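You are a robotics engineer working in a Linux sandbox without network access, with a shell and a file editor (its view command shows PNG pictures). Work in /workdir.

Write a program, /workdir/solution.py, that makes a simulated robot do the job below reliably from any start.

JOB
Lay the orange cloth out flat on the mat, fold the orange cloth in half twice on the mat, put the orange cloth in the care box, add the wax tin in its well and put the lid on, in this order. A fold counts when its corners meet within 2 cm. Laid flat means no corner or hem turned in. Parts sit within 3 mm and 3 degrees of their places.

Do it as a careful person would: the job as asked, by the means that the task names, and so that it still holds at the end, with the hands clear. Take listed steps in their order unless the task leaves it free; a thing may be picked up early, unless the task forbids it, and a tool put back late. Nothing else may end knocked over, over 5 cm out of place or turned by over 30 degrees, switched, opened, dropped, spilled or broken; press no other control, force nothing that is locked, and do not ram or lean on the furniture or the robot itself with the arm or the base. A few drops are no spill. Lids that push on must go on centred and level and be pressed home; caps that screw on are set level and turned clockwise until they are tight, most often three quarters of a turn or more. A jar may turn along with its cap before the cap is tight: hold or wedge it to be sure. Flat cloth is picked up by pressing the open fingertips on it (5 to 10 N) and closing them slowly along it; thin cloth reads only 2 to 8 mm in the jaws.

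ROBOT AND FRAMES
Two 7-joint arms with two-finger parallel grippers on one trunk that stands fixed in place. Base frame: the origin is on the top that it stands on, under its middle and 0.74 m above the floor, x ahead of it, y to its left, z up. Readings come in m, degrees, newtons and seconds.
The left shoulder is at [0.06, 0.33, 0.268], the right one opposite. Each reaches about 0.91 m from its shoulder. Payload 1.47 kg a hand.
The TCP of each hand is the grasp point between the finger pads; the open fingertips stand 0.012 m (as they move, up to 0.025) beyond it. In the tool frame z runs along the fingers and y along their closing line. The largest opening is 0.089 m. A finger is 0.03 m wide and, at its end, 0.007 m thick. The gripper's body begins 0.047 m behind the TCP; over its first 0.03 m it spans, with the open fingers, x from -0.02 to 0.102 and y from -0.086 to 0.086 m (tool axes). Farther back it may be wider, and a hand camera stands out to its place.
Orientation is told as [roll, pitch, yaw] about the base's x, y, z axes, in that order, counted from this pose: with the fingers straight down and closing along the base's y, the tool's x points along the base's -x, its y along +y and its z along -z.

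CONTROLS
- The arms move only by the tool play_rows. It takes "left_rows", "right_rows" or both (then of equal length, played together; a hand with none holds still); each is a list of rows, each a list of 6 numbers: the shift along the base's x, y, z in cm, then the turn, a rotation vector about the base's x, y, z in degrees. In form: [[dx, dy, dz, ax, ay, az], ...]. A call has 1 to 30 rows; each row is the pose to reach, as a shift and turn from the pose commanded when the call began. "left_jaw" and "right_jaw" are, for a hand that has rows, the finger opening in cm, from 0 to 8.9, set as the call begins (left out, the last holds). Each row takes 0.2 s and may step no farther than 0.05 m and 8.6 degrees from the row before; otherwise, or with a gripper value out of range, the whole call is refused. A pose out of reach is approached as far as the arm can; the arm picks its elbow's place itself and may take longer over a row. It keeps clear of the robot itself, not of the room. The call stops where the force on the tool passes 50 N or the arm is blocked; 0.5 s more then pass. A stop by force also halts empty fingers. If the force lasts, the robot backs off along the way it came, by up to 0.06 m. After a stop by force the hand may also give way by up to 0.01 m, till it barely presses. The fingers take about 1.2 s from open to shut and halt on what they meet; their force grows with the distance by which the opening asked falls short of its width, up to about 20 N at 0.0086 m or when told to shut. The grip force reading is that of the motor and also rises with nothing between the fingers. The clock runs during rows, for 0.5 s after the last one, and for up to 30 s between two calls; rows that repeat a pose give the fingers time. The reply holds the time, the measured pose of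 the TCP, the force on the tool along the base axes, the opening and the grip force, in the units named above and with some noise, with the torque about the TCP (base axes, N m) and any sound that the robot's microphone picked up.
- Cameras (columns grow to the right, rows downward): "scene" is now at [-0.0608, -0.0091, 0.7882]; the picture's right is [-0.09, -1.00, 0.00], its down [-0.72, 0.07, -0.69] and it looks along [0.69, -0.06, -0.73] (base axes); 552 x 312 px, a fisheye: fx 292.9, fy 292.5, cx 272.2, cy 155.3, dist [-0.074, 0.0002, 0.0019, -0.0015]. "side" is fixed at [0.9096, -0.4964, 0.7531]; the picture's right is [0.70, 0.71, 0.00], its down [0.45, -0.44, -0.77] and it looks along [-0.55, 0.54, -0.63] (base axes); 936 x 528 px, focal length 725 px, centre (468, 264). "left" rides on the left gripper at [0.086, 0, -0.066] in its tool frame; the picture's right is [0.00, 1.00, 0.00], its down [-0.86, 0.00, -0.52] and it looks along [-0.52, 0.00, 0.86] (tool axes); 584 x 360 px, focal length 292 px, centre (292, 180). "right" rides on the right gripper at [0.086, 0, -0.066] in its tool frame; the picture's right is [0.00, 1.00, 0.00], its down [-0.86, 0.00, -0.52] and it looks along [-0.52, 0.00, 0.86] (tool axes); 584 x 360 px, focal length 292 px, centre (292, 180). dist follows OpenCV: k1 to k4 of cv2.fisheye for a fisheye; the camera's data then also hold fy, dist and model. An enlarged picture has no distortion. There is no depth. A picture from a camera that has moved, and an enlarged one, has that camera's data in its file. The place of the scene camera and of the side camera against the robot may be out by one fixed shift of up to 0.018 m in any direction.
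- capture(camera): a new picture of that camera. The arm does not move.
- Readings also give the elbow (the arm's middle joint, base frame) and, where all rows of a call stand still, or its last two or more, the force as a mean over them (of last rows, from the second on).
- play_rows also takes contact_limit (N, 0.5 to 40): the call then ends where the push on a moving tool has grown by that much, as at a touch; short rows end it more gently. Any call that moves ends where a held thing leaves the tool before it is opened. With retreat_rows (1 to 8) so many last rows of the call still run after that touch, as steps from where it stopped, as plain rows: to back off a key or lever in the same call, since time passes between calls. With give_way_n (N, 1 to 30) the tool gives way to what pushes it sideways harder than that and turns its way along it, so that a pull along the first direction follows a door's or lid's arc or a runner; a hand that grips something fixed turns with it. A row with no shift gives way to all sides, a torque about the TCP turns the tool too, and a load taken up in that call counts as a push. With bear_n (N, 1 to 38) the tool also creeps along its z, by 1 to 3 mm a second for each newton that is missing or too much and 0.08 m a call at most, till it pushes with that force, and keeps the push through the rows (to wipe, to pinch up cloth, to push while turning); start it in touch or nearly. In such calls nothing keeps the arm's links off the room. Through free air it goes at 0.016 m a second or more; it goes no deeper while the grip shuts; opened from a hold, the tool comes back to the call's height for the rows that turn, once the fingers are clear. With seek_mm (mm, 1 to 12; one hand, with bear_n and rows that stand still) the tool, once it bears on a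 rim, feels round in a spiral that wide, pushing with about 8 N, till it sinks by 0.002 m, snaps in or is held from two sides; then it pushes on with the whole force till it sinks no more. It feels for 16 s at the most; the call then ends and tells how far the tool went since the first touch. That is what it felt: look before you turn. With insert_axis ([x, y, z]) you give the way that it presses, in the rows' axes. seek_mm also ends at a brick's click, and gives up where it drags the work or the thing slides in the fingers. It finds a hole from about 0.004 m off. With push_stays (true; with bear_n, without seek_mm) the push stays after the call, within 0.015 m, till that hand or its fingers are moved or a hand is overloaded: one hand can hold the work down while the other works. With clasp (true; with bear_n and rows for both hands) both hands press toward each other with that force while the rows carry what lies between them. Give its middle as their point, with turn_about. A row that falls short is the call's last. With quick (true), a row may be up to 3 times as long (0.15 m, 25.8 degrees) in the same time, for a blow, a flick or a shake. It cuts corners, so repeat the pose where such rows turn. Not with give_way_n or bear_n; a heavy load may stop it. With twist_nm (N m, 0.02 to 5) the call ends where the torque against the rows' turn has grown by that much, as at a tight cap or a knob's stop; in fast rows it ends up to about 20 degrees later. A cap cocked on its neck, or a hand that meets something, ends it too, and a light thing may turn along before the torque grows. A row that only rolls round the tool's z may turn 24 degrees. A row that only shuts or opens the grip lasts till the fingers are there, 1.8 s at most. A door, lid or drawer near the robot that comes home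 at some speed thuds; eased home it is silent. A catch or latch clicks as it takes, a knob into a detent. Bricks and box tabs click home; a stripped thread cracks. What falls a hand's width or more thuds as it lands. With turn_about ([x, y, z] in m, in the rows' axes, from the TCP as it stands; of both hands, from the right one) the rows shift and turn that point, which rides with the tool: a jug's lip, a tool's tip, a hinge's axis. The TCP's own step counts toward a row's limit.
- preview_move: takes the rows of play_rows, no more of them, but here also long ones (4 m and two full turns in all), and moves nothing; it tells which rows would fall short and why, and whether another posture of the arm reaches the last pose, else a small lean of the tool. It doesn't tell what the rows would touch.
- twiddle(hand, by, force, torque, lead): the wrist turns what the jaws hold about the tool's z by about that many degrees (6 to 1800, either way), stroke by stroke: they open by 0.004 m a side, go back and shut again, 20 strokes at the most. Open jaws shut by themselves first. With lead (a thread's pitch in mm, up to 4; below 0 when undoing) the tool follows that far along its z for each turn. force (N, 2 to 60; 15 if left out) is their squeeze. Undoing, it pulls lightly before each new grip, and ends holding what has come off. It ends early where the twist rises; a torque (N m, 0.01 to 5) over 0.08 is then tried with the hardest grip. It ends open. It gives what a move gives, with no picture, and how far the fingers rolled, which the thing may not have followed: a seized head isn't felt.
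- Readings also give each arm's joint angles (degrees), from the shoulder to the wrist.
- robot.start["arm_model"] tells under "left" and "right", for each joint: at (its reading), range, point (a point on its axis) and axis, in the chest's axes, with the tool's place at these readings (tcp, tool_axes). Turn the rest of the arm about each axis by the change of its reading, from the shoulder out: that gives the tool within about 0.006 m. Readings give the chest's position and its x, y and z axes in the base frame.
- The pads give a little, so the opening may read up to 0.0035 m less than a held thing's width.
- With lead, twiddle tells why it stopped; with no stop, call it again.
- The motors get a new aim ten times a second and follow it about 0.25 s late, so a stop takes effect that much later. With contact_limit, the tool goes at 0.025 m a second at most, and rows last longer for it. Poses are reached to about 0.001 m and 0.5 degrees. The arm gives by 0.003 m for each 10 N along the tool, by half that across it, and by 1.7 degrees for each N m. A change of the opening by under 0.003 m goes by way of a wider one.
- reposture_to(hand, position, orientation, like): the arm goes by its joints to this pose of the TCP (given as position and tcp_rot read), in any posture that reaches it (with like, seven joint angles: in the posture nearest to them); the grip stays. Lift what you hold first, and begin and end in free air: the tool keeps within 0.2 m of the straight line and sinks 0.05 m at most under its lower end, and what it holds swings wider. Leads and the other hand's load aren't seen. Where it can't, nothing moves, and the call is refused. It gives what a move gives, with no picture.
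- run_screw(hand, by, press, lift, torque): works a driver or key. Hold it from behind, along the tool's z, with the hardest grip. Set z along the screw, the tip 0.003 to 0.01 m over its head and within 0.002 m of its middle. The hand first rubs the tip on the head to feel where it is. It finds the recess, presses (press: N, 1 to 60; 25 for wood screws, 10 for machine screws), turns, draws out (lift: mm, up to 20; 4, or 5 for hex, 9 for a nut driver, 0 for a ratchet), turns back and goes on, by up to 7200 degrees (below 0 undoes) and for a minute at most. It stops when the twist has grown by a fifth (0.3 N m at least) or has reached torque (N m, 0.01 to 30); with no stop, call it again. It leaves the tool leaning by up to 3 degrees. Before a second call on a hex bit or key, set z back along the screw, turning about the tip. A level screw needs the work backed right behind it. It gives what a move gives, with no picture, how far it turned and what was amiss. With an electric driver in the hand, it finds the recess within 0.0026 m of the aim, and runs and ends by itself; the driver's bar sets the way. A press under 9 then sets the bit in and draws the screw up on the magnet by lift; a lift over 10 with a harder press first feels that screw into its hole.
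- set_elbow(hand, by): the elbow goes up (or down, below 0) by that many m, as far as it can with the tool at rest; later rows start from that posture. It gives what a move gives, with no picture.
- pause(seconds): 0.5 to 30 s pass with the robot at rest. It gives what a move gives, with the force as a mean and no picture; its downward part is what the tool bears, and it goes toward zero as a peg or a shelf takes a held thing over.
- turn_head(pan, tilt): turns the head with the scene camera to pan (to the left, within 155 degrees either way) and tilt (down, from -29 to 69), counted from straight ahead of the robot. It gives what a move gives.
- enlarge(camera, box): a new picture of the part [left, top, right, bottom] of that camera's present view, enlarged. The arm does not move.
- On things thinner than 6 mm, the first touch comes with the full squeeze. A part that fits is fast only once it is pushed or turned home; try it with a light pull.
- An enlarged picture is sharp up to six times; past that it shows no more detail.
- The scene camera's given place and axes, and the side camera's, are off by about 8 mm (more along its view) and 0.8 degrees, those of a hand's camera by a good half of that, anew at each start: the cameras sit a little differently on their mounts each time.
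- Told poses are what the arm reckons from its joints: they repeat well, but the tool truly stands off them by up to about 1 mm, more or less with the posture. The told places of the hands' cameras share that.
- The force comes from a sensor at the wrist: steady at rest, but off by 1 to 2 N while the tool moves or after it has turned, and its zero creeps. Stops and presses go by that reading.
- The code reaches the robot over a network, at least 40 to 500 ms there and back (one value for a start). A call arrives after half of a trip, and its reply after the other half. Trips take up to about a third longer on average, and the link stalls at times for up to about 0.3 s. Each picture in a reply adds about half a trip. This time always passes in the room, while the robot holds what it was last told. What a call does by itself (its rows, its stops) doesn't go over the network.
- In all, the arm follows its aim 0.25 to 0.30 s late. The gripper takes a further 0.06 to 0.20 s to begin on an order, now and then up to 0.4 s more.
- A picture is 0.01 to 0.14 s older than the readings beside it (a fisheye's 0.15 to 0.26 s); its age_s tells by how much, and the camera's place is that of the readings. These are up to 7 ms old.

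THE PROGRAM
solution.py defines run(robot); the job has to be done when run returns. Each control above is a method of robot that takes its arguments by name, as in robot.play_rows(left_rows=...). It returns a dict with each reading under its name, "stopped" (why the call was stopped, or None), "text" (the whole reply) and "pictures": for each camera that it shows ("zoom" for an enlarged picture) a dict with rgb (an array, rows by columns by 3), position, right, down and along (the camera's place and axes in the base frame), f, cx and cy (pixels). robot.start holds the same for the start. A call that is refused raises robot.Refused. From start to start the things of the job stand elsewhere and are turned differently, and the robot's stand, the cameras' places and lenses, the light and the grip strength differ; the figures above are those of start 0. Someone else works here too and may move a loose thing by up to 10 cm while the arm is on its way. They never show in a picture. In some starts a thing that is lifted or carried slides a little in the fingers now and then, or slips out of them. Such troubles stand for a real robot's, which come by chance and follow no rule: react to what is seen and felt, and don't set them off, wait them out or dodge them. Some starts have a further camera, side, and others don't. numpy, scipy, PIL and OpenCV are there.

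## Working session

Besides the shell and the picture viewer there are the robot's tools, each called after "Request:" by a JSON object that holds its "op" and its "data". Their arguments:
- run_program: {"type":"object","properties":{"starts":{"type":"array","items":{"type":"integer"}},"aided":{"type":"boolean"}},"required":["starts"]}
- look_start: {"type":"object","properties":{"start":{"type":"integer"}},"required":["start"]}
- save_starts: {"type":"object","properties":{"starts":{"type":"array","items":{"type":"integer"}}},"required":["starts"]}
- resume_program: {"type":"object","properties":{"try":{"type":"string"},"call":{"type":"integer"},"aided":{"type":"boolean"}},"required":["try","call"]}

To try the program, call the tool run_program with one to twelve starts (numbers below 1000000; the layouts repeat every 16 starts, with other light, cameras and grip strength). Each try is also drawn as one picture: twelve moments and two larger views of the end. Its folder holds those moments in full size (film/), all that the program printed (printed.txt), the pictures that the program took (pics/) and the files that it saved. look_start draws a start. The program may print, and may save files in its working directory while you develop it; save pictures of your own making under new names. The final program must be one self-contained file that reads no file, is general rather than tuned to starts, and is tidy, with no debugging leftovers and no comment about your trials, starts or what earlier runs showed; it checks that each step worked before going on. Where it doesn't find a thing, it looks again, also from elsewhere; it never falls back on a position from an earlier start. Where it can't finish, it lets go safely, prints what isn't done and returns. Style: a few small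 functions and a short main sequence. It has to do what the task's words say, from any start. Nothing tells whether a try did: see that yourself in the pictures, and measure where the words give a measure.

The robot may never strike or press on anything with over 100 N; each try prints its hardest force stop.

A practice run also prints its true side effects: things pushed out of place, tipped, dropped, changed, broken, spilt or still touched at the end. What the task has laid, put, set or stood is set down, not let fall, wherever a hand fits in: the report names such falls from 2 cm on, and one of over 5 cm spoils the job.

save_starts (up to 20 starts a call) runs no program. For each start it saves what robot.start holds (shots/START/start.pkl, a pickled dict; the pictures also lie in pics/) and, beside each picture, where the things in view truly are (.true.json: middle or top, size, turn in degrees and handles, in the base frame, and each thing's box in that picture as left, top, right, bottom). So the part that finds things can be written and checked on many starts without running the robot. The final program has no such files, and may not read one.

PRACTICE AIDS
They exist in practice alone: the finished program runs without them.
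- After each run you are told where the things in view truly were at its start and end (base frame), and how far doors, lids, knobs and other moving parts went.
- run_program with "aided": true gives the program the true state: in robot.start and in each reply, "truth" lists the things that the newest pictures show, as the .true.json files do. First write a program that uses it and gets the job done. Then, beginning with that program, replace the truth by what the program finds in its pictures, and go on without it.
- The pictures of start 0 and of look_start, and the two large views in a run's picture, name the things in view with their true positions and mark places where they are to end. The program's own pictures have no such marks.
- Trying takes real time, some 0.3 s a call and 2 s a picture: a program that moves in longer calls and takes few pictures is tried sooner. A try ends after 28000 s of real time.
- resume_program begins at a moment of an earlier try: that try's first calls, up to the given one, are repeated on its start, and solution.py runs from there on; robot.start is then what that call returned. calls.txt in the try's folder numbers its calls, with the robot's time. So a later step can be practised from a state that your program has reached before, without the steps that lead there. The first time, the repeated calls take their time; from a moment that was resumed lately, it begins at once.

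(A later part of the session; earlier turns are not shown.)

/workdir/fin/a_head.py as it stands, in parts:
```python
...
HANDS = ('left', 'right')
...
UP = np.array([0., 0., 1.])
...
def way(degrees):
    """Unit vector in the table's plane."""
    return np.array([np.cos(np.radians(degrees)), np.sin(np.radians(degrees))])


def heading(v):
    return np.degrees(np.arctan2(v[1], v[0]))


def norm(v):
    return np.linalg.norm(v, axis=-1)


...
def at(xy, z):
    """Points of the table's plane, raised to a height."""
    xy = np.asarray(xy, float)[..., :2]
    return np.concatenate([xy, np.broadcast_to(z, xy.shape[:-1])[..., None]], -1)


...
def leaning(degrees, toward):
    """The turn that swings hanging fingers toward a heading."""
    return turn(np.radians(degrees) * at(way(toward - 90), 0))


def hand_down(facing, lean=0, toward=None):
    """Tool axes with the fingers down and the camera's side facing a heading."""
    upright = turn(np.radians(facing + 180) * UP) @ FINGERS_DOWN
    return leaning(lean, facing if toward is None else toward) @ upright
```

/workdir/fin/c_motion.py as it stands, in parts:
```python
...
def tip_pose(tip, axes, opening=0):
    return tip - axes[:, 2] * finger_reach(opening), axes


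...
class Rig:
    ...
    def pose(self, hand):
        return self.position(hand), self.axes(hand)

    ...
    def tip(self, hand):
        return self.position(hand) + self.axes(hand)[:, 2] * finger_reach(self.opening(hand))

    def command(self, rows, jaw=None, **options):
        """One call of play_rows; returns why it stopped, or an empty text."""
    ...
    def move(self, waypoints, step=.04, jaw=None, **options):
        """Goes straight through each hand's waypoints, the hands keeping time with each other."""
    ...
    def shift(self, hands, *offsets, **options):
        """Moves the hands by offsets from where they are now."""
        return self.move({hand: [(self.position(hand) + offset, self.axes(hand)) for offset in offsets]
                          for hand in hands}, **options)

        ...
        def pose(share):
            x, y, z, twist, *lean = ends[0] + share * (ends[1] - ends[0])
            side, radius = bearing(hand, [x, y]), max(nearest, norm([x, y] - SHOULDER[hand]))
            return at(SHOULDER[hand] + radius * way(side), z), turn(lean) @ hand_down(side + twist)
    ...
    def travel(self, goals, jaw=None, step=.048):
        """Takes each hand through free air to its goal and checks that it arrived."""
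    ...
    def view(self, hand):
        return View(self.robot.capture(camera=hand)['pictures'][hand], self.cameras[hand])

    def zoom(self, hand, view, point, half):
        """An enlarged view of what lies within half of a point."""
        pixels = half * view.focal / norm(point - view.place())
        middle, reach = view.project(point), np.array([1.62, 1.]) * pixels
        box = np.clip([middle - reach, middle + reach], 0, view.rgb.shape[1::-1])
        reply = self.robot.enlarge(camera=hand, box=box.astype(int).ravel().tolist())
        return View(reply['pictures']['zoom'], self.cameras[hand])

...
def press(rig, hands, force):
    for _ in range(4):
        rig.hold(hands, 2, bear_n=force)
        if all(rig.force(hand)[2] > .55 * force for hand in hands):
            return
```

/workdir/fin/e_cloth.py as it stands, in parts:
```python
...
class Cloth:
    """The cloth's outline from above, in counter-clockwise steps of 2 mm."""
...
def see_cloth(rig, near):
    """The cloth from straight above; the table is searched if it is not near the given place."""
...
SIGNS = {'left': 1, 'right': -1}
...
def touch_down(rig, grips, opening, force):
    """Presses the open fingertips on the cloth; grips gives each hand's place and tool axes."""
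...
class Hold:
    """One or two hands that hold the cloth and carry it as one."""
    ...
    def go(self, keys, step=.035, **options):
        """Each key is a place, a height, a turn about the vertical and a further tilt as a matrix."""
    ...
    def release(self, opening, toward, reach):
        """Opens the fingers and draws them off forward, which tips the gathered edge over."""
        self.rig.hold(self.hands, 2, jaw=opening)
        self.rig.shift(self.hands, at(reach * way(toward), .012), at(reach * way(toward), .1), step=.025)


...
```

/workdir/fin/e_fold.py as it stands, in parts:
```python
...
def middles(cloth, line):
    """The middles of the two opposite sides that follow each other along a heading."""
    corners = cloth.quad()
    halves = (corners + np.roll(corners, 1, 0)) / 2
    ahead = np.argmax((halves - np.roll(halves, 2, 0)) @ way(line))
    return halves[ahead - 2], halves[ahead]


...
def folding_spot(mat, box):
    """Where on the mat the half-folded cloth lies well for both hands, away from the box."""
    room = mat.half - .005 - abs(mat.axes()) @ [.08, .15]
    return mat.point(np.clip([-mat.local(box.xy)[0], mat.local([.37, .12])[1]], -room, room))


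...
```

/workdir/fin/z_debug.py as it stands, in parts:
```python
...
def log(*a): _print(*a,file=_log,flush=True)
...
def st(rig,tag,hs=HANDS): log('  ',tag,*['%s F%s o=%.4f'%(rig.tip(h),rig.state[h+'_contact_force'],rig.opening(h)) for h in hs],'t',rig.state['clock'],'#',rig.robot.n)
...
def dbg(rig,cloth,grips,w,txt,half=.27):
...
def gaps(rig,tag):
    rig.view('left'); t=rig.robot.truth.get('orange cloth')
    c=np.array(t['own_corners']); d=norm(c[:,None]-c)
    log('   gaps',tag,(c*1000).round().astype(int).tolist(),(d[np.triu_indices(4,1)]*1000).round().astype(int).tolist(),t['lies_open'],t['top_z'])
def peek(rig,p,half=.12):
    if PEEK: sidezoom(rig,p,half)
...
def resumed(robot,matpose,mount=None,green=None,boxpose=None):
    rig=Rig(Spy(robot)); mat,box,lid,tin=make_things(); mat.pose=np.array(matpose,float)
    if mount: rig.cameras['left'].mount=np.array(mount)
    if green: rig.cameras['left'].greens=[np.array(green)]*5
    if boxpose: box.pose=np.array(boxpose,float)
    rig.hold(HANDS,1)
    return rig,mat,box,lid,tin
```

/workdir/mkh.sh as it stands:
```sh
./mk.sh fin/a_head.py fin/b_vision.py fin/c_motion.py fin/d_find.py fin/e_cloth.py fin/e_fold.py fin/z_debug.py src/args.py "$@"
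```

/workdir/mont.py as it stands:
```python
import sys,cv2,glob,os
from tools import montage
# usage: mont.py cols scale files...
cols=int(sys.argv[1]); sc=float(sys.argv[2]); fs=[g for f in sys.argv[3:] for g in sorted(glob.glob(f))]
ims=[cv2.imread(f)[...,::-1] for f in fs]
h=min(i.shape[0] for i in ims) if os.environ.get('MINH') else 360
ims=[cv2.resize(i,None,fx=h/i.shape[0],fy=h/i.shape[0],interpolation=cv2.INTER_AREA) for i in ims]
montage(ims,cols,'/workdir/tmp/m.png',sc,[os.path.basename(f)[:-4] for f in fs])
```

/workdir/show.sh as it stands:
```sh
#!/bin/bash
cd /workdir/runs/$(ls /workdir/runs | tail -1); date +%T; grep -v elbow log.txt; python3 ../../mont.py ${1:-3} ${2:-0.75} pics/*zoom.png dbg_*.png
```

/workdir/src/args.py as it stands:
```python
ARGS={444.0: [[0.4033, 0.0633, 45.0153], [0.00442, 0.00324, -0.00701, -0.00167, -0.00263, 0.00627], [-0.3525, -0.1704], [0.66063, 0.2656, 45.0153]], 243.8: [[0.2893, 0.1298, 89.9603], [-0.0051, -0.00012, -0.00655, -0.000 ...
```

```bash
cd /workdir; cat fin/f_parts.py; cat src/f2.py src/g1.py; cat src/args.py; cat runs/046*/log.txt; ls runs | tail -5
```

```text
# ---------------------------------------------------------------- tin and lid

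WELL, BOX_FLOOR = np.array([.0673, .0963]), .005
TIN_GRIP, TIN_ROLL = .01, 14
KNOB_TOP, KNOB_WIDTH, PLUG_DEPTH = .039, .027, .005


def in_reach(hand, pose):
    return (.175 < stretch(hand, *pose) < .62
            and abs(wrap(split(pose[1])[0] - bearing(hand, pose[0]))) < 140)


def is_clear(rig, hand, pose):
    """Whether the arm gets down to a pose without meeting the robot itself."""
    rotation = np.degrees(swing(rig.axes(hand), pose[1]))
    rows = [[*100 * (pose[0] + rise * UP - rig.position(hand)), *rotation] for rise in (.12, 0)]
    return 'every row is in reach' in rig.robot.preview_move(**{hand + '_rows': np.round(rows, 2).tolist()})['text']


def grasps(hand, tip, width, pitches):
    """Poses of the tool that close level on an upright round thing, the plainest first."""
    for pitch in pitches:
        for twist in (0, -30, 30, -60, 60, -90, 90):
            pose = tip_pose(tip, hand_down(bearing(hand, tip) + twist, pitch), width)
            if in_reach(hand, pose):
                yield pose


def take(rig, hand, thing, pose, width):
    """Grips the thing at a pose, unless a last look shows that it has moved; tells whether it is held."""
    seen = thing.pose.copy()
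    rig.travel({hand: (pose[0] + .1 * UP, pose[1])}, WIDE)
    if thing.round and (not sight(thing, rig.view(hand), seen[:2]) or norm(thing.xy - seen[:2]) > .008):
        return False
    thing.pose = seen
    blocked = rig.move({hand: [(pose[0] + .03 * UP, pose[1])]}, .03, jaw=width + .03) \
        or rig.move({hand: [pose]}, .01, contact_limit=8)
    if not blocked:
        rig.hold([hand], 2, jaw=width + .004)
        rig.hold([hand], 4, jaw=0)
    if blocked or not holds(rig, hand, width):
        let_go(rig, [hand], width + .03)
        return False
    return True


def holds(rig, hand, width):
    return -.007 < rig.opening(hand) - width < .004


def carry(rig, hand, pose, height, width):
    """Takes a held thing, lifted by a height, to above a pose."""
    level = max(rig.position(hand)[2] + .03, pose[0][2] + height)
    rig.move({hand: [(at(rig.position(hand), level), rig.axes(hand))]}, .025)
    rig.travel({hand: (at(pose[0], level), pose[1])}, step=.035)
    if not holds(rig, hand, width):
        raise Trouble('a carried thing slipped out')


def set_down(rig, hand, pose):
    """Lowers a held thing to a pose, the last part by feel."""
    rig.move({hand: [(pose[0] + .015 * UP, pose[1])]}, .02)
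    rig.move({hand: [pose]}, .004, contact_limit=4)


def rub_home(rig, hand, home, force):
    """Presses on a part and rubs it round in growing circles until the fingertips are down at a height."""
    for radius in (.002, .0035, .006, None):
        press(rig, [hand], force)
        log('   rub', radius, rig.tip(hand)[2] - home, rig.force(hand))
        if rig.tip(hand)[2] < home + .002 or radius is None:
            return rig.tip(hand)[2] < home + .002
        rows = [[*100 * radius * way(side), 0, 0, 0, 0] for side in range(0, 361, 30)] + [STILL]
        rig.command({hand: rows}, bear_n=force)


def well_poses(box, pitch):
    """Poses that hold the tin over its well, rolled so that the outer finger clears the box's wall."""
    roll = leaning(TIN_ROLL, box.yaw)
    foot = at(box.point(WELL + OFF), BOX_FLOOR + .002 + .023 * np.sin(np.radians(TIN_ROLL)))
    poses = [tip_pose(foot + roll @ UP * (.032 - TIN_GRIP), roll @ hand_down(box.yaw + side, pitch), .046)
             for side in (-90, 90)]
    return [pose for pose in poses if in_reach('left', pose)]


def tin_tip(tin, mat):
    return at(tin.xy, tin.top - TIN_GRIP + mat.top * (abs(mat.local(tin.xy)) < mat.half).all())


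def hand_over_tin(rig, tin, mat):
    """The right hand stands the tin on the mat, where the left one reaches it."""
    find(rig, tin, .3, 'right')
    pitches = sorted(range(-40, 41, 5), key=abs)
    pose = next((pose for pose in grasps('right', tin_tip(tin, mat) - .006 * UP, .046, pitches)
                 if is_clear(rig, 'right', pose)), None)
    if pose is None:
        raise Trouble('the wax tin is out of reach')
    if take(rig, 'right', tin, pose, .046):
        spot = mat.xy + .09 * unit(SHOULDER['right'] - mat.xy)
        spin = turn(np.radians(bearing('right', spot) - split(pose[1])[0]) * UP)
        goal = at(spot, mat.top - .002) + spin @ (pose[0] - at(tin.xy, 0)), spin @ pose[1]
        carry(rig, 'right', goal, .03, .046)
        set_down(rig, 'right', goal)
        let_go(rig, ['right'], .07)
        tin.pose[:2] = spot


def put_tin(rig, tin, box, mat):
    """One go at standing the tin in its well; tells whether it sits there."""
    if norm(tin.xy - box.point(WELL)) > .02:
        if tin.xy[1] < .02:
            hand_over_tin(rig, tin, mat)
            return False
        find(rig, box, .38)
        find(rig, tin, .3)
        plans = ((pose, goal) for pitch in sorted(range(-25, 26, 5), key=abs) for goal in well_poses(box, pitch)[:1]
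                 for pose in grasps('left', tin_tip(tin, mat), .046, [pitch]) if is_clear(rig, 'left', pose))
        pose, goal = next(plans, (None, None))
        if pose is None:
            hand_over_tin(rig, tin, mat)
            return False
        if not take(rig, 'left', tin, pose, .046):
            return False
        carry(rig, 'left', goal, .07, .046)
        set_down(rig, 'left', goal); st(rig, 'tin down', ['left']); log('   goal', goal[0] - rig.position('left')); rig.view('left'); sidezoom(rig, goal[0], .06)
        rig.hold(['left'], 3, jaw=.051); st(rig, 'tin open', ['left']); rig.view('left'); log(rig.robot.truth['wax tin'], rig.robot.truth['care box'])
        rig.shift(['left'], -.03 * goal[1][:, 2], .07 * UP - .03 * goal[1][:, 2], step=.02)
        tin.pose[:2] = box.point(WELL)
    home = BOX_FLOOR + tin.top
    axes = leaned('left', at(tin.xy, home), hand_down(split(rig.axes('left'))[0]))
    rig.travel({'left': tip_pose(at(tin.xy, .1), axes, 0)}, 0)
    rig.hold(['left'], 2)
    rig.move({'left': [tip_pose(at(tin.xy, home + .012), axes, 0)]}, .02)
    rig.move({'left': [tip_pose(at(tin.xy, home), axes, 0)]}, .004, contact_limit=3)
    seated = rub_home(rig, 'left', home, 5)
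    rig.shift(['left'], .1 * UP)
    return seated


def read_lid(lid, view):
    """Turns the lid's frame so that its large lettering is at the front, like the box's."""
    x, y = np.meshgrid(np.arange(-.07, .07, .001), np.arange(.055, .1, .001))
    grey = view.rgb.mean(2).astype(np.float32)
    ink = [sample(cv2.blur(grey, (9, 9)) - grey, view.project(at(lid.point(np.dstack([x, side * y])), lid.top))).std()
           for side in (-1, 1)]
    log('   ink', ink)
    lid.pose[2] += 180 * (ink[1] > ink[0])


def put_lid(rig, lid, box):
    """One go at putting the lid on; tells whether it sits."""
    find(rig, box, .38)
    read_lid(lid, find(rig, lid, .42))
    spin = turn(np.radians(box.yaw - lid.yaw) * UP)
    tip = at(lid.xy, KNOB_TOP - .018)
    plans = []
    for pitch in sorted(range(-30, 31, 5), key=abs):
        for twist in range(-135, 136, 15):
            pose = tip_pose(tip, hand_down(bearing('left', tip) + twist, pitch), KNOB_WIDTH)
            goal = at(box.xy, box.top - PLUG_DEPTH) + spin @ (pose[0] - at(lid.xy, 0)), spin @ pose[1]
            if in_reach('left', pose) and in_reach('left', goal):
                plans.append((abs(pitch) + .05 * max(abs(twist), abs(wrap(split(goal[1])[0] - bearing('left', box.xy)))), pose, goal))
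    if not plans:
        raise Trouble('the lid is out of reach')
    _, pose, goal = min(plans, key=lambda plan: plan[0])
    log('   lid plan', split(pose[1]), split(goal[1]), lid.pose - true_pose(rig, lid), box.pose - true_pose(rig, box))
    if not take(rig, 'left', lid, pose, KNOB_WIDTH):
        return False
    st(rig, 'lid held', ['left']); rig.view('left')
    carry(rig, 'left', goal, .03, KNOB_WIDTH); st(rig, 'lid over', ['left']); rig.view('left'); sidezoom(rig, goal[0], .13); log(rig.robot.truth['box lid'])
    set_down(rig, 'left', goal); st(rig, 'lid down', ['left']); log('   goal', goal[0] - rig.position('left'))
    seated = rub_home(rig, 'left', tip[2] + box.top - PLUG_DEPTH, 6)
    let_go(rig, ['left'], .06); sidezoom(rig, goal[0], .13)
    return seated


OFF=np.array([.001,0])
def run(robot):
    rig=Rig(Spy(robot)); mat,box,lid,tin=make_things()
    survey(rig,mat,[box,lid,tin])
    for t in (mat,box,lid,tin): log(t.name,t.pose-true_pose(rig,t))
    for k in range(4):
        try:
            ok=put_tin(rig,tin,box,mat); log('put_tin',ok,rig.state['clock'])
            if ok: break
        except Trouble as e: log('TROUBLE',e); let_go(rig,HANDS,.07)
    try: log('put_lid',put_lid(rig,lid,box),rig.state['clock'])
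    except Trouble as e: log('TROUBLE',e)
    rig.look('left',box.xy,.42); log(rig.robot.truth['box lid'],rig.robot.truth['care box'])
MOVES=10
def run(robot):
    rig,mat,box,lid,tin,views=quick(robot)
    chance=np.random.default_rng(0)
    try: lay_flat(rig,mat,spot_cloth(views),chance); print('flat',_N[0],rig.state['clock'])
    except Trouble as e: log('TROUBLE',e); print(e)
ARGS={444.0: [[0.4033, 0.0633, 45.0153], [0.00442, 0.00324, -0.00701, -0.00167, -0.00263, 0.00627], [-0.3525, -0.1704], [0.66063, 0.2656, 45.0153]], 243.8: [[0.2893, 0.1298, 89.9603], [-0.0051, -0.00012, -0.00655, -0.00023, 0.00393, 0.0033], [-0.2694, -0.2165], [0.32853, 0.45477, 89.9603]], 275.0: [[0.4037, 0.0631, 45.0512], [0.00566, -0.00757, -0.00555, -0.00168, -0.00189, -0.01145], [-0.2594, -0.1975], [0.66091, 0.26556, 45.0512]], 266.2: [[0.40342, 0.06335, 44.95545], [0.00277, 0.00067, -0.0049, 0.0013, 0.00233, -0.00406], [-0.31987, -0.16255], [0.66097, 0.26538, 44.95545]]}
   elbow left [-0.1489  0.039 ] [-0.0842, 0.3461, 0.5281] [0.0, -38.7, -17.7, 136.9, -10.9, 80.6, 7.7]
touch [ 0.307  -0.0615  0.004 ] [-2.3 -1.5  9.4] o 0.0588 tq 0.10 [[300, -87, 6], [297, 208, 6], [296, 209, 4], [295, -85, 5]]
step 0.052 [ 0.3073 -0.059   0.0038] [-2.2 -2.2  7.8] o 0.0532 tq -0.03 [[300, -84, 6], [297, 208, 6], [296, 209, 4], [296, -84, 5]]
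step 0.047 [ 0.3074 -0.0557  0.0041] [-2.2 -1.   7.1] o 0.0463 tq -0.11 [[300, -77, 13], [297, 208, 6], [296, 209, 4], [296, -77, 5]]
step 0.041 [ 0.3074 -0.0517  0.0042] [-0.4  0.   6.3] o 0.0400 tq -0.16 [[300, -70, 12], [297, 208, 6], [296, 209, 4], [296, -70, 6]]
step 0.035 [ 0.3073 -0.0491  0.0044] [-1.8  0.5  6.8] o 0.0344 tq -0.08 [[300, -64, 12], [297, 208, 6], [296, 209, 4], [296, -64, 6]]
   STOP #25 336.0 stopped in row 3 (right hand): the held thing left the tool; the commanded pose is now the measured one
step 0.026 [ 0.307  -0.0459  0.0112] [-0.1  0.2  0.1] o 0.0293 tq 0.04 [[301, -57, 19], [297, 208, 6], [296, 209, 4], [298, -58, 9]]
step 0.000 [ 0.307  -0.0458  0.0126] [ 0.1  0.2 -0.1] o 0.0036 tq 0.03 [[301, -46, 22], [293, 197, 5], [296, 209, 5], [299, -46, 8]]
lifted [ 0.3066 -0.0362  0.0623] [-0.1  0.4 -0.1] o 0.0036 tq 0.06 [[301, -37, 72], [293, 196, 5], [296, 210, 5], [299, -36, 58]]
free [ 0.3063 -0.0915  0.1051] [0.2 0.4 0.1] o 0.0504 tq 0.07 [[311, -111, 4], [283, 170, 5], [289, 190, 6], [303, -98, 4]]
touch [0.3067 0.1857 0.0043] [-1.  -1.2  5.9] o 0.0592 tq 0.17 [[311, -111, 4], [283, 170, 6], [289, 190, 6], [303, -98, 4]]
step 0.040 [0.3084 0.1848 0.0045] [ 0.4 -3.5  7.6] o 0.0412 tq 0.19 [[309, -110, 4], [284, 177, 6], [289, 190, 4], [303, -98, 4]]
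step 0.000 [0.3077 0.1871 0.0043] [ 0.  -0.7  6.8] o 0.0000 tq -0.01 [[298, -100, 5], [285, 188, 4], [289, 190, 4], [303, -98, 4]]
   STOP #54 365.3 stopped in row 2 (right hand): the held thing left the tool; the commanded pose is now the measured one
lifted [0.3087 0.1821 0.033 ] [0.4 0.5 1.6] o 0.0000 tq 0.05 [[298, -100, 5], [285, 188, 5], [289, 190, 4], [303, -98, 4]]
   STOP #58 367.6 stopped in row 2 (right hand): the force on the tool passed its limit at 50 N (the readings are from after the stop); the commande
free [0.3067 0.2236 0.0841] [0.1 0.  0. ] o 0.0500 tq 0.02 [[298, -100, 5], [286, 180, 19], [290, 178, 10], [303, -98, 4]]
042_start5
043_start5
044_start5
045_start5
046_start5
```

```bash
cd /workdir; cat > src/h8.py <<'EOF'
MOVES=10
def corners(rig):
    rig.view('right'); t=rig.robot.truth['orange cloth']; return (np.array(t['own_corners'])*1000).round().astype(int).tolist()
def shots(rig,p,half=.045): peek(rig,p,.11); [rig.zoom(h,rig.view(h),rig.tip(h),half) for h in HANDS]
def scoop(rig,grips,u,op):
    touch_down(rig,grips,op,Q['F']); st(rig,'touch')
    for o in Q['steps']:
        rig.command({h:[[*100*s*(op-o)/2*u,0,0,0,0] for s in (.33,.67,1)] for h in HANDS},o,bear_n=Q['F']); op=o; st(rig,'step')
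    log(corners(rig))
    goal={h:rig.pose(h) for h in HANDS}
    for o,rise in Q['air']:
        goal={h:(p+at((op-o)/2*u,rise),a) for h,(p,a) in goal.items()}; op=o
        for k in range(3):
            if not rig.move({h:[goal[h]]*2 for h in HANDS},.006,jaw=o): break
        st(rig,'air'); log(corners(rig))
def run(robot):
    rig,mat,box,lid,tin=resumed(robot,*ARGS[min(ARGS,key=lambda t:abs(t-Q['t']))])
    spot=folding_spot(mat,box)
    cloth=Cloth(rig.view('left'),spot)
    start,goal=middles(cloth,90); toward=heading(goal-start); u=way(toward); v=way(toward-90); log(start,goal,toward)
    op,pin=Q['op'],Q['pin']; roll=leaning(Q['roll'],toward)
    grips={h:(start+(pin-op/2)*u+SIGNS[h]*Q['half'][h]*v, roll@hand_down(toward-90*SIGNS[h],-Q['pitch'][h])) for h in HANDS}
    scoop(rig,grips,u,op); shots(rig,at(start,0))
    hold=Hold(rig,HANDS); mid=(start+goal)/2; r=norm(goal-start)/2-pin
    hold.axes={h:hand_down(toward-90*SIGNS[h],-Q['pitch'][h]) for h in HANDS}
    key=lambda s,z,roll:(mid+s*u,z,0,leaning(roll,toward))
    hold.go([key(*k) for k in Q['up']],.025); st(rig,'up'); gaps(rig,'up'); shots(rig,at(mid,.05),.08)
    hold.go([key(*k) for k in Q['down']],.025); st(rig,'down'); gaps(rig,'down'); shots(rig,at(mid+.07*u,.02),.08)
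    hold.release(Q['rel'][0],toward,Q['rel'][1])
    cloth=see_cloth(rig,spot+.07*u); gaps(rig,'QUARTER'); peek(rig,at(cloth.middle,0),.1)
    dbg(rig,cloth,{},0,'Q',.17)
EOF
cat > src/q.py <<'EOF'
Q=dict(t=266,op=.058,pin=.054,F=7,roll=1.8,half=dict(left=.058,right=.064),pitch=dict(left=14,right=0),
 steps=(.052,.047,.041,.035),air=((.026,.008),(.014,.002),(0,0)),
 up=((-.085,.035,0),(-.047,.075,0),(0,.09,-10)),down=((.047,.075,-20),(.08,.04,-30),(.103,.02,-35)),rel=(.035,.04))
EOF
./mkh.sh src/q.py src/h8.py
```

```text
13:58:17
```

Request:
{"op": "resume_program", "data": {"try": "040_start5", "call": 126, "aided": true}}

```text
start 5: the program ran to its end; ended at 361 s after 47 calls; force stops 0; side effects: none; picture: runs/047_start5/film.png
truly, at the start (base frame, m): orange cloth middle [0.236, -0.235, 0.024], its own corners [[0.205, -0.338, 0.001], [0.241, -0.246, 0.006], [0.192, -0.133, 0.001], [0.259, -0.289, 0.027]], 19% lying open; mat top [0.403, 0.064, 0.003], turned 45.0 degrees; care box top [0.681, 0.245, 0.005], turned 45.0 degrees; wax tin middle [0.091, -0.183, 0.016], turned 107.0 degrees; box lid middle [0.493, 0.57, 0.02], turned -161.0 degrees; oil flask middle [0.57, 0.312, 0.018], turned 45.0 degrees; care box middle [0.66, 0.266, 0.028], turned 45.0 degrees
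truly, at the end (base frame, m): orange cloth middle [0.366, 0.135, 0.009], its own corners [[0.311, 0.204, 0.026], [0.298, 0.209, 0.006], [0.296, 0.21, 0.004], [0.305, 0.187, 0.026]], 27% lying open; mat top [0.403, 0.064, 0.003], turned 45.0 degrees; care box top [0.681, 0.245, 0.005], turned 45.0 degrees; wax tin middle [0.091, -0.183, 0.016], turned 107.0 degrees; box lid middle [0.493, 0.57, 0.02], turned -161.0 degrees
```

```bash
cd /workdir; ./show.sh 3 0.75
```

```text
14:01:48
[ 0.3689 -0.0895] [0.3694 0.2109] 89.89215
   touch [ 0.4261 -0.0656  0.0073] F[-1.7, 1.4, 7.0] o=0.0584 [ 0.305  -0.0638  0.004 ] F[-1.6, -0.6, 6.4] o=0.0584 t 320.4 # 6
   step [ 0.4261 -0.0665  0.0072] F[0.5, -4.3, 5.9] o=0.0532 [ 0.3053 -0.0613  0.0041] F[-2.0, -2.2, 7.6] o=0.0528 t 321.8 # 7
   step [ 0.4261 -0.0635  0.0073] F[0.3, -3.7, 6.4] o=0.0480 [ 0.3053 -0.0586  0.0041] F[-0.6, -2.3, 6.7] o=0.0463 t 323.6 # 8
   step [ 0.426  -0.0599  0.0075] F[0.0, -2.8, 7.1] o=0.0407 [ 0.3053 -0.0547  0.0043] F[-1.2, -0.1, 5.6] o=0.0400 t 324.9 # 9
   step [ 0.4263 -0.0571  0.0075] F[0.4, -2.9, 7.1] o=0.0344 [ 0.3054 -0.0511  0.0041] F[-1.4, 0.2, 7.8] o=0.0349 t 326.3 # 10
[[301, -66, 8], [298, 208, 6], [296, 209, 4], [297, -66, 6]]
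   STOP #12 328.2 stopped in row 3 (left hand): the held thing left the tool; the commanded pose is now the measured one
   air [ 0.4258 -0.0529  0.0149] F[-0.3, 0.2, -0.1] o=0.0256 [ 0.3052 -0.0466  0.0112] F[-0.3, 0.0, 0.0] o=0.0260 t 330.1 # 13
[[303, -58, 21], [298, 208, 6], [296, 209, 4], [299, -60, 8]]
   air [ 0.426  -0.0464  0.0173] F[0.0, -0.2, 0.1] o=0.0136 [ 0.3061 -0.041   0.0143] F[-0.1, -0.1, 0.0] o=0.0140 t 331.8 # 15
[[306, -47, 26], [298, 208, 6], [296, 209, 4], [301, -50, 9]]
   air [ 0.4268 -0.0406  0.0172] F[-0.4, -1.0, 1.6] o=0.0024 [ 0.3064 -0.0329  0.0148] F[1.7, -0.9, 3.3] o=0.0043 t 333.5 # 17
[[305, -34, 24], [298, 208, 6], [296, 209, 4], [301, -34, 10]]
   up [0.4288 0.0577 0.0894] F[0.0, -0.1, -0.6] o=0.0024 [0.3076 0.0645 0.088 ] F[0.2, 0.4, 0.0] o=0.0036 t 338.0 # 25
   gaps up [[307, 66, 97], [298, 208, 6], [296, 209, 4], [302, 63, 84]] [169, 171, 14, 3, 165, 167] 0.33 0.11
   down [0.43   0.16   0.0198] F[-0.2, -1.6, -1.8] o=0.0024 [0.309  0.1677 0.0199] F[-0.3, 0.2, 0.3] o=0.0036 t 342.6 # 32
   gaps down [[308, 172, 29], [298, 209, 6], [296, 209, 4], [303, 165, 17]] [45, 46, 15, 3, 46, 46] 0.27 0.039
   gaps QUARTER [[311, 204, 26], [298, 209, 6], [296, 210, 4], [305, 187, 26]] [24, 27, 18, 3, 31, 33] 0.27 0.027
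#0 call 47 t 360 Q share 0.255
   own  [[0.311, 0.204, 0.026], [0.298, 0.209, 0.006], [0.296, 0.21, 0.004], [0.305, 0.187, 0.026]] 0.27 0.027
```

View /workdir/tmp/m.png

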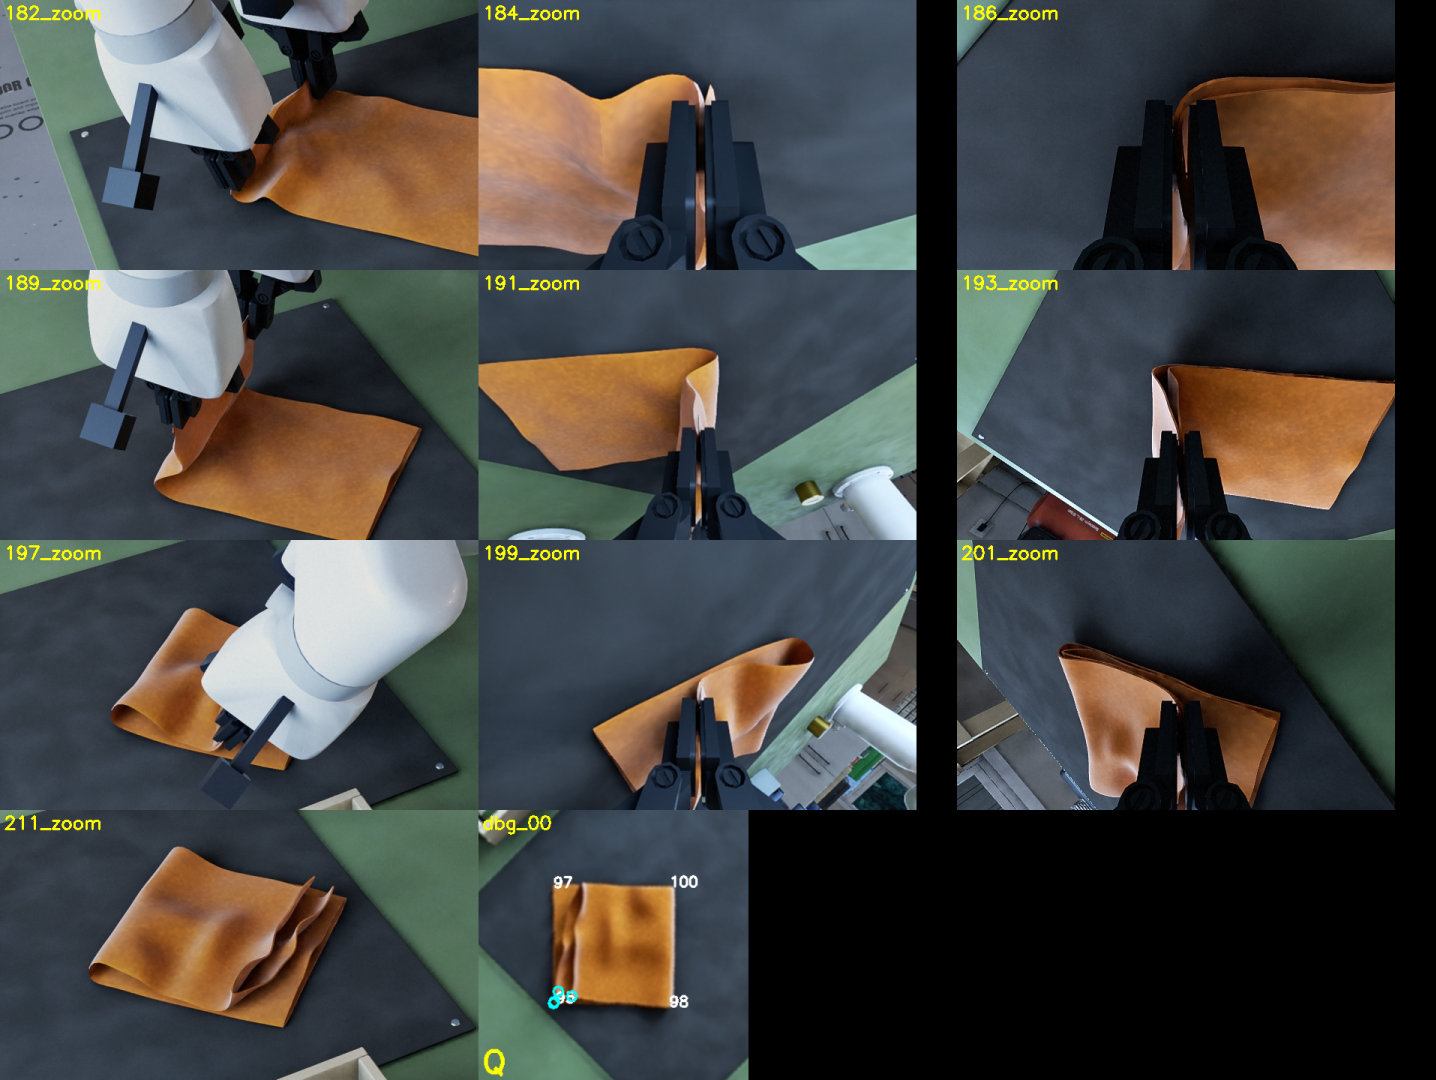

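```bash
cd /workdir; tail -22 runs/047_start5/calls.txt | cut -c1-150; cat > src/h9.py <<'EOF'
MOVES=10
def run(robot):
    rig,mat,box,lid,tin=resumed(robot,*ARGS[min(ARGS,key=lambda t:abs(t-Q['t']))])
    H=['left']; P0=at([.37,.17],.01)
    def show(tag): st(rig,tag,H); gaps(rig,tag); peek(rig,P0,.08)
    ax=hand_down(-90)
    rig.travel({'left':tip_pose(at([.37,.19],.08),ax,.06)},.06)
    show('before')
    rig.move({'left':[tip_pose(at([.37,.195],.012),ax,.06)]},.02); press(rig,H,4); show('pressed'); rig.shift(H,.06*UP); show('patted')
    rig.move({'left':[tip_pose(at([.37,.155],z),ax,.06) for z in (.06,.016)]+[tip_pose(at([.37,.23],z),ax,.06) for z in (.014,.06)]},.02); show('combed')
    rig.move({'left':[tip_pose(at([.37,.17],z),ax,.06) for z in (.06,.012)]},.02); press(rig,H,2)
    rig.command({'left':[[0,k*.5,0,0,0,0] for k in range(1,7)]},bear_n=2); show('stroke'); rig.shift(H,.06*UP); show('stroked')
EOF
./mkh.sh src/q.py src/h9.py
```

```text
152 338.2 s capture
153 338.5 s enlarge
154 338.8 s capture
155 339.2 s enlarge
156 339.5 s capture
157 339.8 s enlarge
158 342.6 s play_rows
159 342.8 s capture
160 343.1 s enlarge
161 343.5 s capture
162 343.8 s enlarge
163 344.1 s capture
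164 344.4 s enlarge
165 346.3 s play_rows
166 347.5 s play_rows
167 354.5 s play_rows
168 356.0 s play_rows
169 358.6 s play_rows
170 360.1 s set_elbow
171 360.3 s capture
172 360.7 s capture
173 361.1 s enlarge
14:02:41
```

Request:
{"op": "resume_program", "data": {"try": "047_start5", "call": 171, "aided": true}}

```text
start 5: the program ran to its end; ended at 386 s after 26 calls; force stops 0; side effects: none; picture: runs/048_start5/film.png
truly, at the start (base frame, m): orange cloth middle [0.236, -0.235, 0.024], its own corners [[0.205, -0.338, 0.001], [0.241, -0.246, 0.006], [0.192, -0.133, 0.001], [0.259, -0.289, 0.027]], 19% lying open; mat top [0.403, 0.064, 0.003], turned 45.0 degrees; care box top [0.681, 0.245, 0.005], turned 45.0 degrees; wax tin middle [0.091, -0.183, 0.016], turned 107.0 degrees; box lid middle [0.493, 0.57, 0.02], turned -161.0 degrees; oil flask middle [0.57, 0.312, 0.018], turned 45.0 degrees; care box middle [0.66, 0.266, 0.028], turned 45.0 degrees
truly, at the end (base frame, m): orange cloth middle [0.366, 0.144, 0.009], its own corners [[0.311, 0.228, 0.011], [0.298, 0.21, 0.006], [0.296, 0.209, 0.004], [0.301, 0.209, 0.028]], 27% lying open; mat top [0.403, 0.064, 0.003], turned 45.0 degrees; care box top [0.681, 0.245, 0.005], turned 45.0 degrees; wax tin middle [0.091, -0.183, 0.016], turned 107.0 degrees; box lid middle [0.493, 0.57, 0.02], turned -161.0 degrees; oil flask middle [0.57, 0.312, 0.018], turned 45.0 degrees; care box middle [0.66, 0.266, 0.028], turned 45.0 degrees
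```

```bash
cd /workdir; ./show.sh 3 0.75
```

```text
14:07:28
   before [0.3703 0.1901 0.0794] F[0.4, 1.6, -1.0] o=0.0601 t 363.8 # 2
   gaps before [[311, 204, 26], [298, 209, 6], [296, 210, 4], [305, 187, 26]] [24, 27, 18, 3, 31, 33] 0.27 0.027
   pressed [0.3702 0.1953 0.0073] F[-0.9, 2.8, 3.9] o=0.0603 t 368.8 # 8
   gaps pressed [[312, 213, 10], [298, 209, 6], [296, 209, 4], [331, 162, 24]] [15, 18, 56, 3, 60, 62] 0.27 0.029
   patted [0.3693 0.1954 0.065 ] F[0.4, 1.9, -1.1] o=0.0601 t 370.6 # 11
   gaps patted [[311, 213, 10], [298, 209, 6], [296, 210, 4], [304, 181, 31]] [14, 16, 39, 3, 38, 40] 0.27 0.031
   combed [0.3702 0.23   0.0604] F[0.3, 1.7, -1.0] o=0.0601 t 374.6 # 14
   gaps combed [[311, 213, 10], [298, 209, 6], [296, 210, 4], [304, 182, 31]] [14, 16, 38, 3, 37, 40] 0.27 0.031
   stroke [0.3706 0.1992 0.0083] F[0.3, 0.1, 2.4] o=0.0601 t 382.9 # 21
   gaps stroke [[311, 229, 9], [298, 210, 6], [296, 209, 4], [304, 212, 29]] [23, 25, 27, 3, 24, 26] 0.27 0.029
   stroked [0.3701 0.2002 0.0671] F[0.4, 1.9, -1.1] o=0.0601 t 384.8 # 24
   gaps stroked [[311, 228, 11], [298, 210, 6], [296, 209, 4], [301, 209, 28]] [23, 25, 27, 3, 22, 25] 0.27 0.029
```

View /workdir/tmp/m.png

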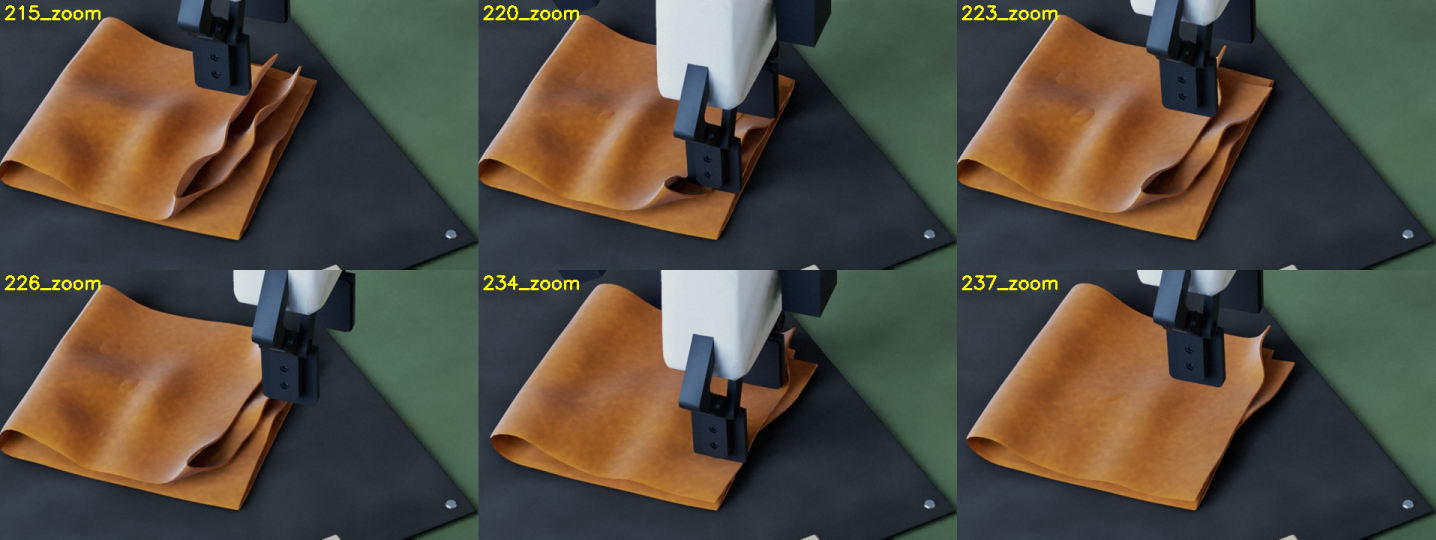

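```bash
cd /workdir; cat > src/h10.py <<'EOF'
MOVES=10
def corners(rig):
    rig.view('right'); t=rig.robot.truth['orange cloth']; return (np.array(t['own_corners'])*1000).round().astype(int).tolist()
H=['left']
def shots(rig,p,half=.09): peek(rig,p,.11); [rig.zoom(h,rig.view(h),rig.tip(h),half) for h in H]
def scoop(rig,grips,u,op):
    touch_down(rig,grips,op,Q['F']); st(rig,'touch',H)
    for o in Q['steps']:
        rig.command({h:[[*100*s*(op-o)/2*u,0,0,0,0] for s in (.33,.67,1)] for h in H},o,bear_n=Q['F']); op=o; st(rig,'step',H)
    gaps(rig,'pushed')
    goal={h:rig.pose(h) for h in H}
    for o,rise in Q['air']:
        goal={h:(p+at((op-o)/2*u,rise),a) for h,(p,a) in goal.items()}; op=o
        for k in range(3):
            if not rig.move({h:[goal[h]]*2 for h in H},.006,jaw=o): break
        st(rig,'air',H)
    gaps(rig,'shut')
def run(robot):
    rig,mat,box,lid,tin=resumed(robot,*ARGS[min(ARGS,key=lambda t:abs(t-Q['t']))])
    spot=folding_spot(mat,box)
    cloth=Cloth(rig.view('left'),spot)
    start,goal=middles(cloth,90); toward=heading(goal-start); u=way(toward); v=way(toward-90); log(start,goal,toward)
    op,pin=Q['op'],Q['pin']; roll=leaning(Q['roll'],toward); side=Q['side']*v
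    grips={'left':(start+(pin-op/2)*u+side, roll@hand_down(toward-90))}
    scoop(rig,grips,u,op); shots(rig,at(start,0))
    hold=Hold(rig,H,upright=True); mid=(start+goal)/2+side
    key=lambda s,z,roll:(mid+s*u,z,0,leaning(roll,toward))
    hold.go([key(*k) for k in Q['up']],.025); st(rig,'up',H); gaps(rig,'up'); shots(rig,at(mid,.05))
    hold.go([key(*k) for k in Q['down']],.025); st(rig,'down',H); gaps(rig,'down'); shots(rig,at(mid+.07*u,.02))
    hold.release(Q['rel'][0],toward,Q['rel'][1]); gaps(rig,'released'); peek(rig,at(mid+.075*u,0),.1)
    if Q['pat']:
        ax=hand_down(toward); p=goal-Q['pat']*u+side
        rig.travel({'left':tip_pose(at(p,.06),ax,.089)},.089)
        rig.move({'left':[tip_pose(at(p,.012),ax,.089)]},.02); press(rig,H,4); rig.shift(H,.06*UP); gaps(rig,'patted'); peek(rig,at(mid+.075*u,0),.1)
    cloth=see_cloth(rig,spot+.07*u)
    dbg(rig,cloth,{},0,'Q',.17)
EOF
cat > src/q.py <<'EOF'
Q=dict(t=266,op=.058,pin=.054,F=7,roll=1.8,side=0,
 steps=(.052,.047,.041,.035),air=((.026,.008),(.014,.002),(0,0)),
 up=((-.085,.035,0),(-.047,.075,0),(0,.09,-10)),down=((.047,.075,-20),(.08,.04,-30),(.103,.02,-35)),rel=(.035,.04),pat=.02)
EOF
./mkh.sh src/q.py src/h10.py
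```

```text
14:23:35
```

Request:
{"op": "resume_program", "data": {"try": "040_start5", "call": 126, "aided": true}}

```text
start 5: the program ran to its end; ended at 355 s after 43 calls; force stops 0; side effects: none; picture: runs/049_start5/film.png
truly, at the start (base frame, m): orange cloth middle [0.236, -0.235, 0.024], its own corners [[0.205, -0.338, 0.001], [0.241, -0.246, 0.006], [0.192, -0.133, 0.001], [0.259, -0.289, 0.027]], 19% lying open; mat top [0.403, 0.064, 0.003], turned 45.0 degrees; care box top [0.681, 0.245, 0.005], turned 45.0 degrees; wax tin middle [0.091, -0.183, 0.016], turned 107.0 degrees; box lid middle [0.493, 0.57, 0.02], turned -161.0 degrees; oil flask middle [0.57, 0.312, 0.018], turned 45.0 degrees; care box middle [0.66, 0.266, 0.028], turned 45.0 degrees
truly, at the end (base frame, m): orange cloth middle [0.367, 0.137, 0.008], its own corners [[0.306, 0.214, 0.01], [0.298, 0.203, 0.006], [0.296, 0.21, 0.004], [0.306, 0.198, 0.011]], 28% lying open; mat top [0.403, 0.064, 0.003], turned 45.0 degrees; care box top [0.681, 0.245, 0.005], turned 45.0 degrees; wax tin middle [0.091, -0.183, 0.016], turned 107.0 degrees; box lid middle [0.493, 0.57, 0.02], turned -161.0 degrees
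```

```bash
cd /workdir; ./show.sh 3 0.75
```

```text
14:26:44
[ 0.3689 -0.0895] [0.3694 0.2109] 89.89215
   touch [ 0.3681 -0.0644  0.004 ] F[-1.7, 1.5, 7.2] o=0.0580 t 316.0 # 6
   step [ 0.3686 -0.0634  0.0041] F[-2.0, -1.4, 7.0] o=0.0532 t 317.4 # 7
   step [ 0.3689 -0.0591  0.0042] F[-0.9, 0.2, 5.4] o=0.0472 t 319.5 # 8
   step [ 0.369  -0.0574  0.0042] F[-1.3, -0.3, 7.1] o=0.0400 t 320.8 # 9
   step [ 0.3691 -0.054   0.0043] F[-1.0, -0.1, 6.8] o=0.0344 t 322.2 # 10
   gaps pushed [[307, -86, 7], [298, 207, 6], [295, 209, 4], [301, -85, 5]] [293, 295, 6, 4, 292, 294] 0.52 0.022
   STOP #12 324.0 stopped in row 3 (left hand): the held thing left the tool; the commanded pose is now the measured one
   air [ 0.3693 -0.0491  0.0114] F[0.0, 0.1, 0.0] o=0.0256 t 325.4 # 13
   air [ 0.3688 -0.0433  0.0136] F[-0.1, -0.1, 0.2] o=0.0136 t 326.8 # 14
   air [ 0.3695 -0.0373  0.0137] F[-0.1, -0.2, 0.0] o=0.0036 t 328.1 # 15
   gaps shut [[328, -74, 10], [298, 203, 6], [296, 209, 4], [317, -79, 4]] [279, 285, 13, 7, 283, 289] 0.49 0.035
   up [0.3693 0.0614 0.0898] F[-0.2, -0.6, -0.6] o=0.0036 t 332.1 # 21
   gaps up [[311, 36, 93], [298, 203, 6], [296, 209, 4], [304, 38, 90]] [189, 195, 8, 7, 185, 192] 0.33 0.112
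   down [0.3694 0.1635 0.0195] F[-0.2, -1.7, -2.0] o=0.0032 t 335.8 # 26
   gaps down [[306, 149, 38], [298, 203, 6], [296, 210, 4], [304, 150, 38]] [63, 71, 2, 8, 62, 69] 0.27 0.04
   gaps released [[306, 213, 16], [298, 203, 6], [296, 210, 4], [298, 193, 10]] [16, 16, 22, 8, 11, 18] 0.27 0.041
   gaps patted [[306, 214, 10], [298, 203, 6], [296, 210, 4], [306, 198, 11]] [14, 12, 16, 8, 11, 17] 0.28 0.028
#0 call 43 t 354 Q share 0.255
   own  [[0.306, 0.214, 0.01], [0.298, 0.203, 0.006], [0.296, 0.21, 0.004], [0.306, 0.198, 0.011]] 0.28 0.028
```

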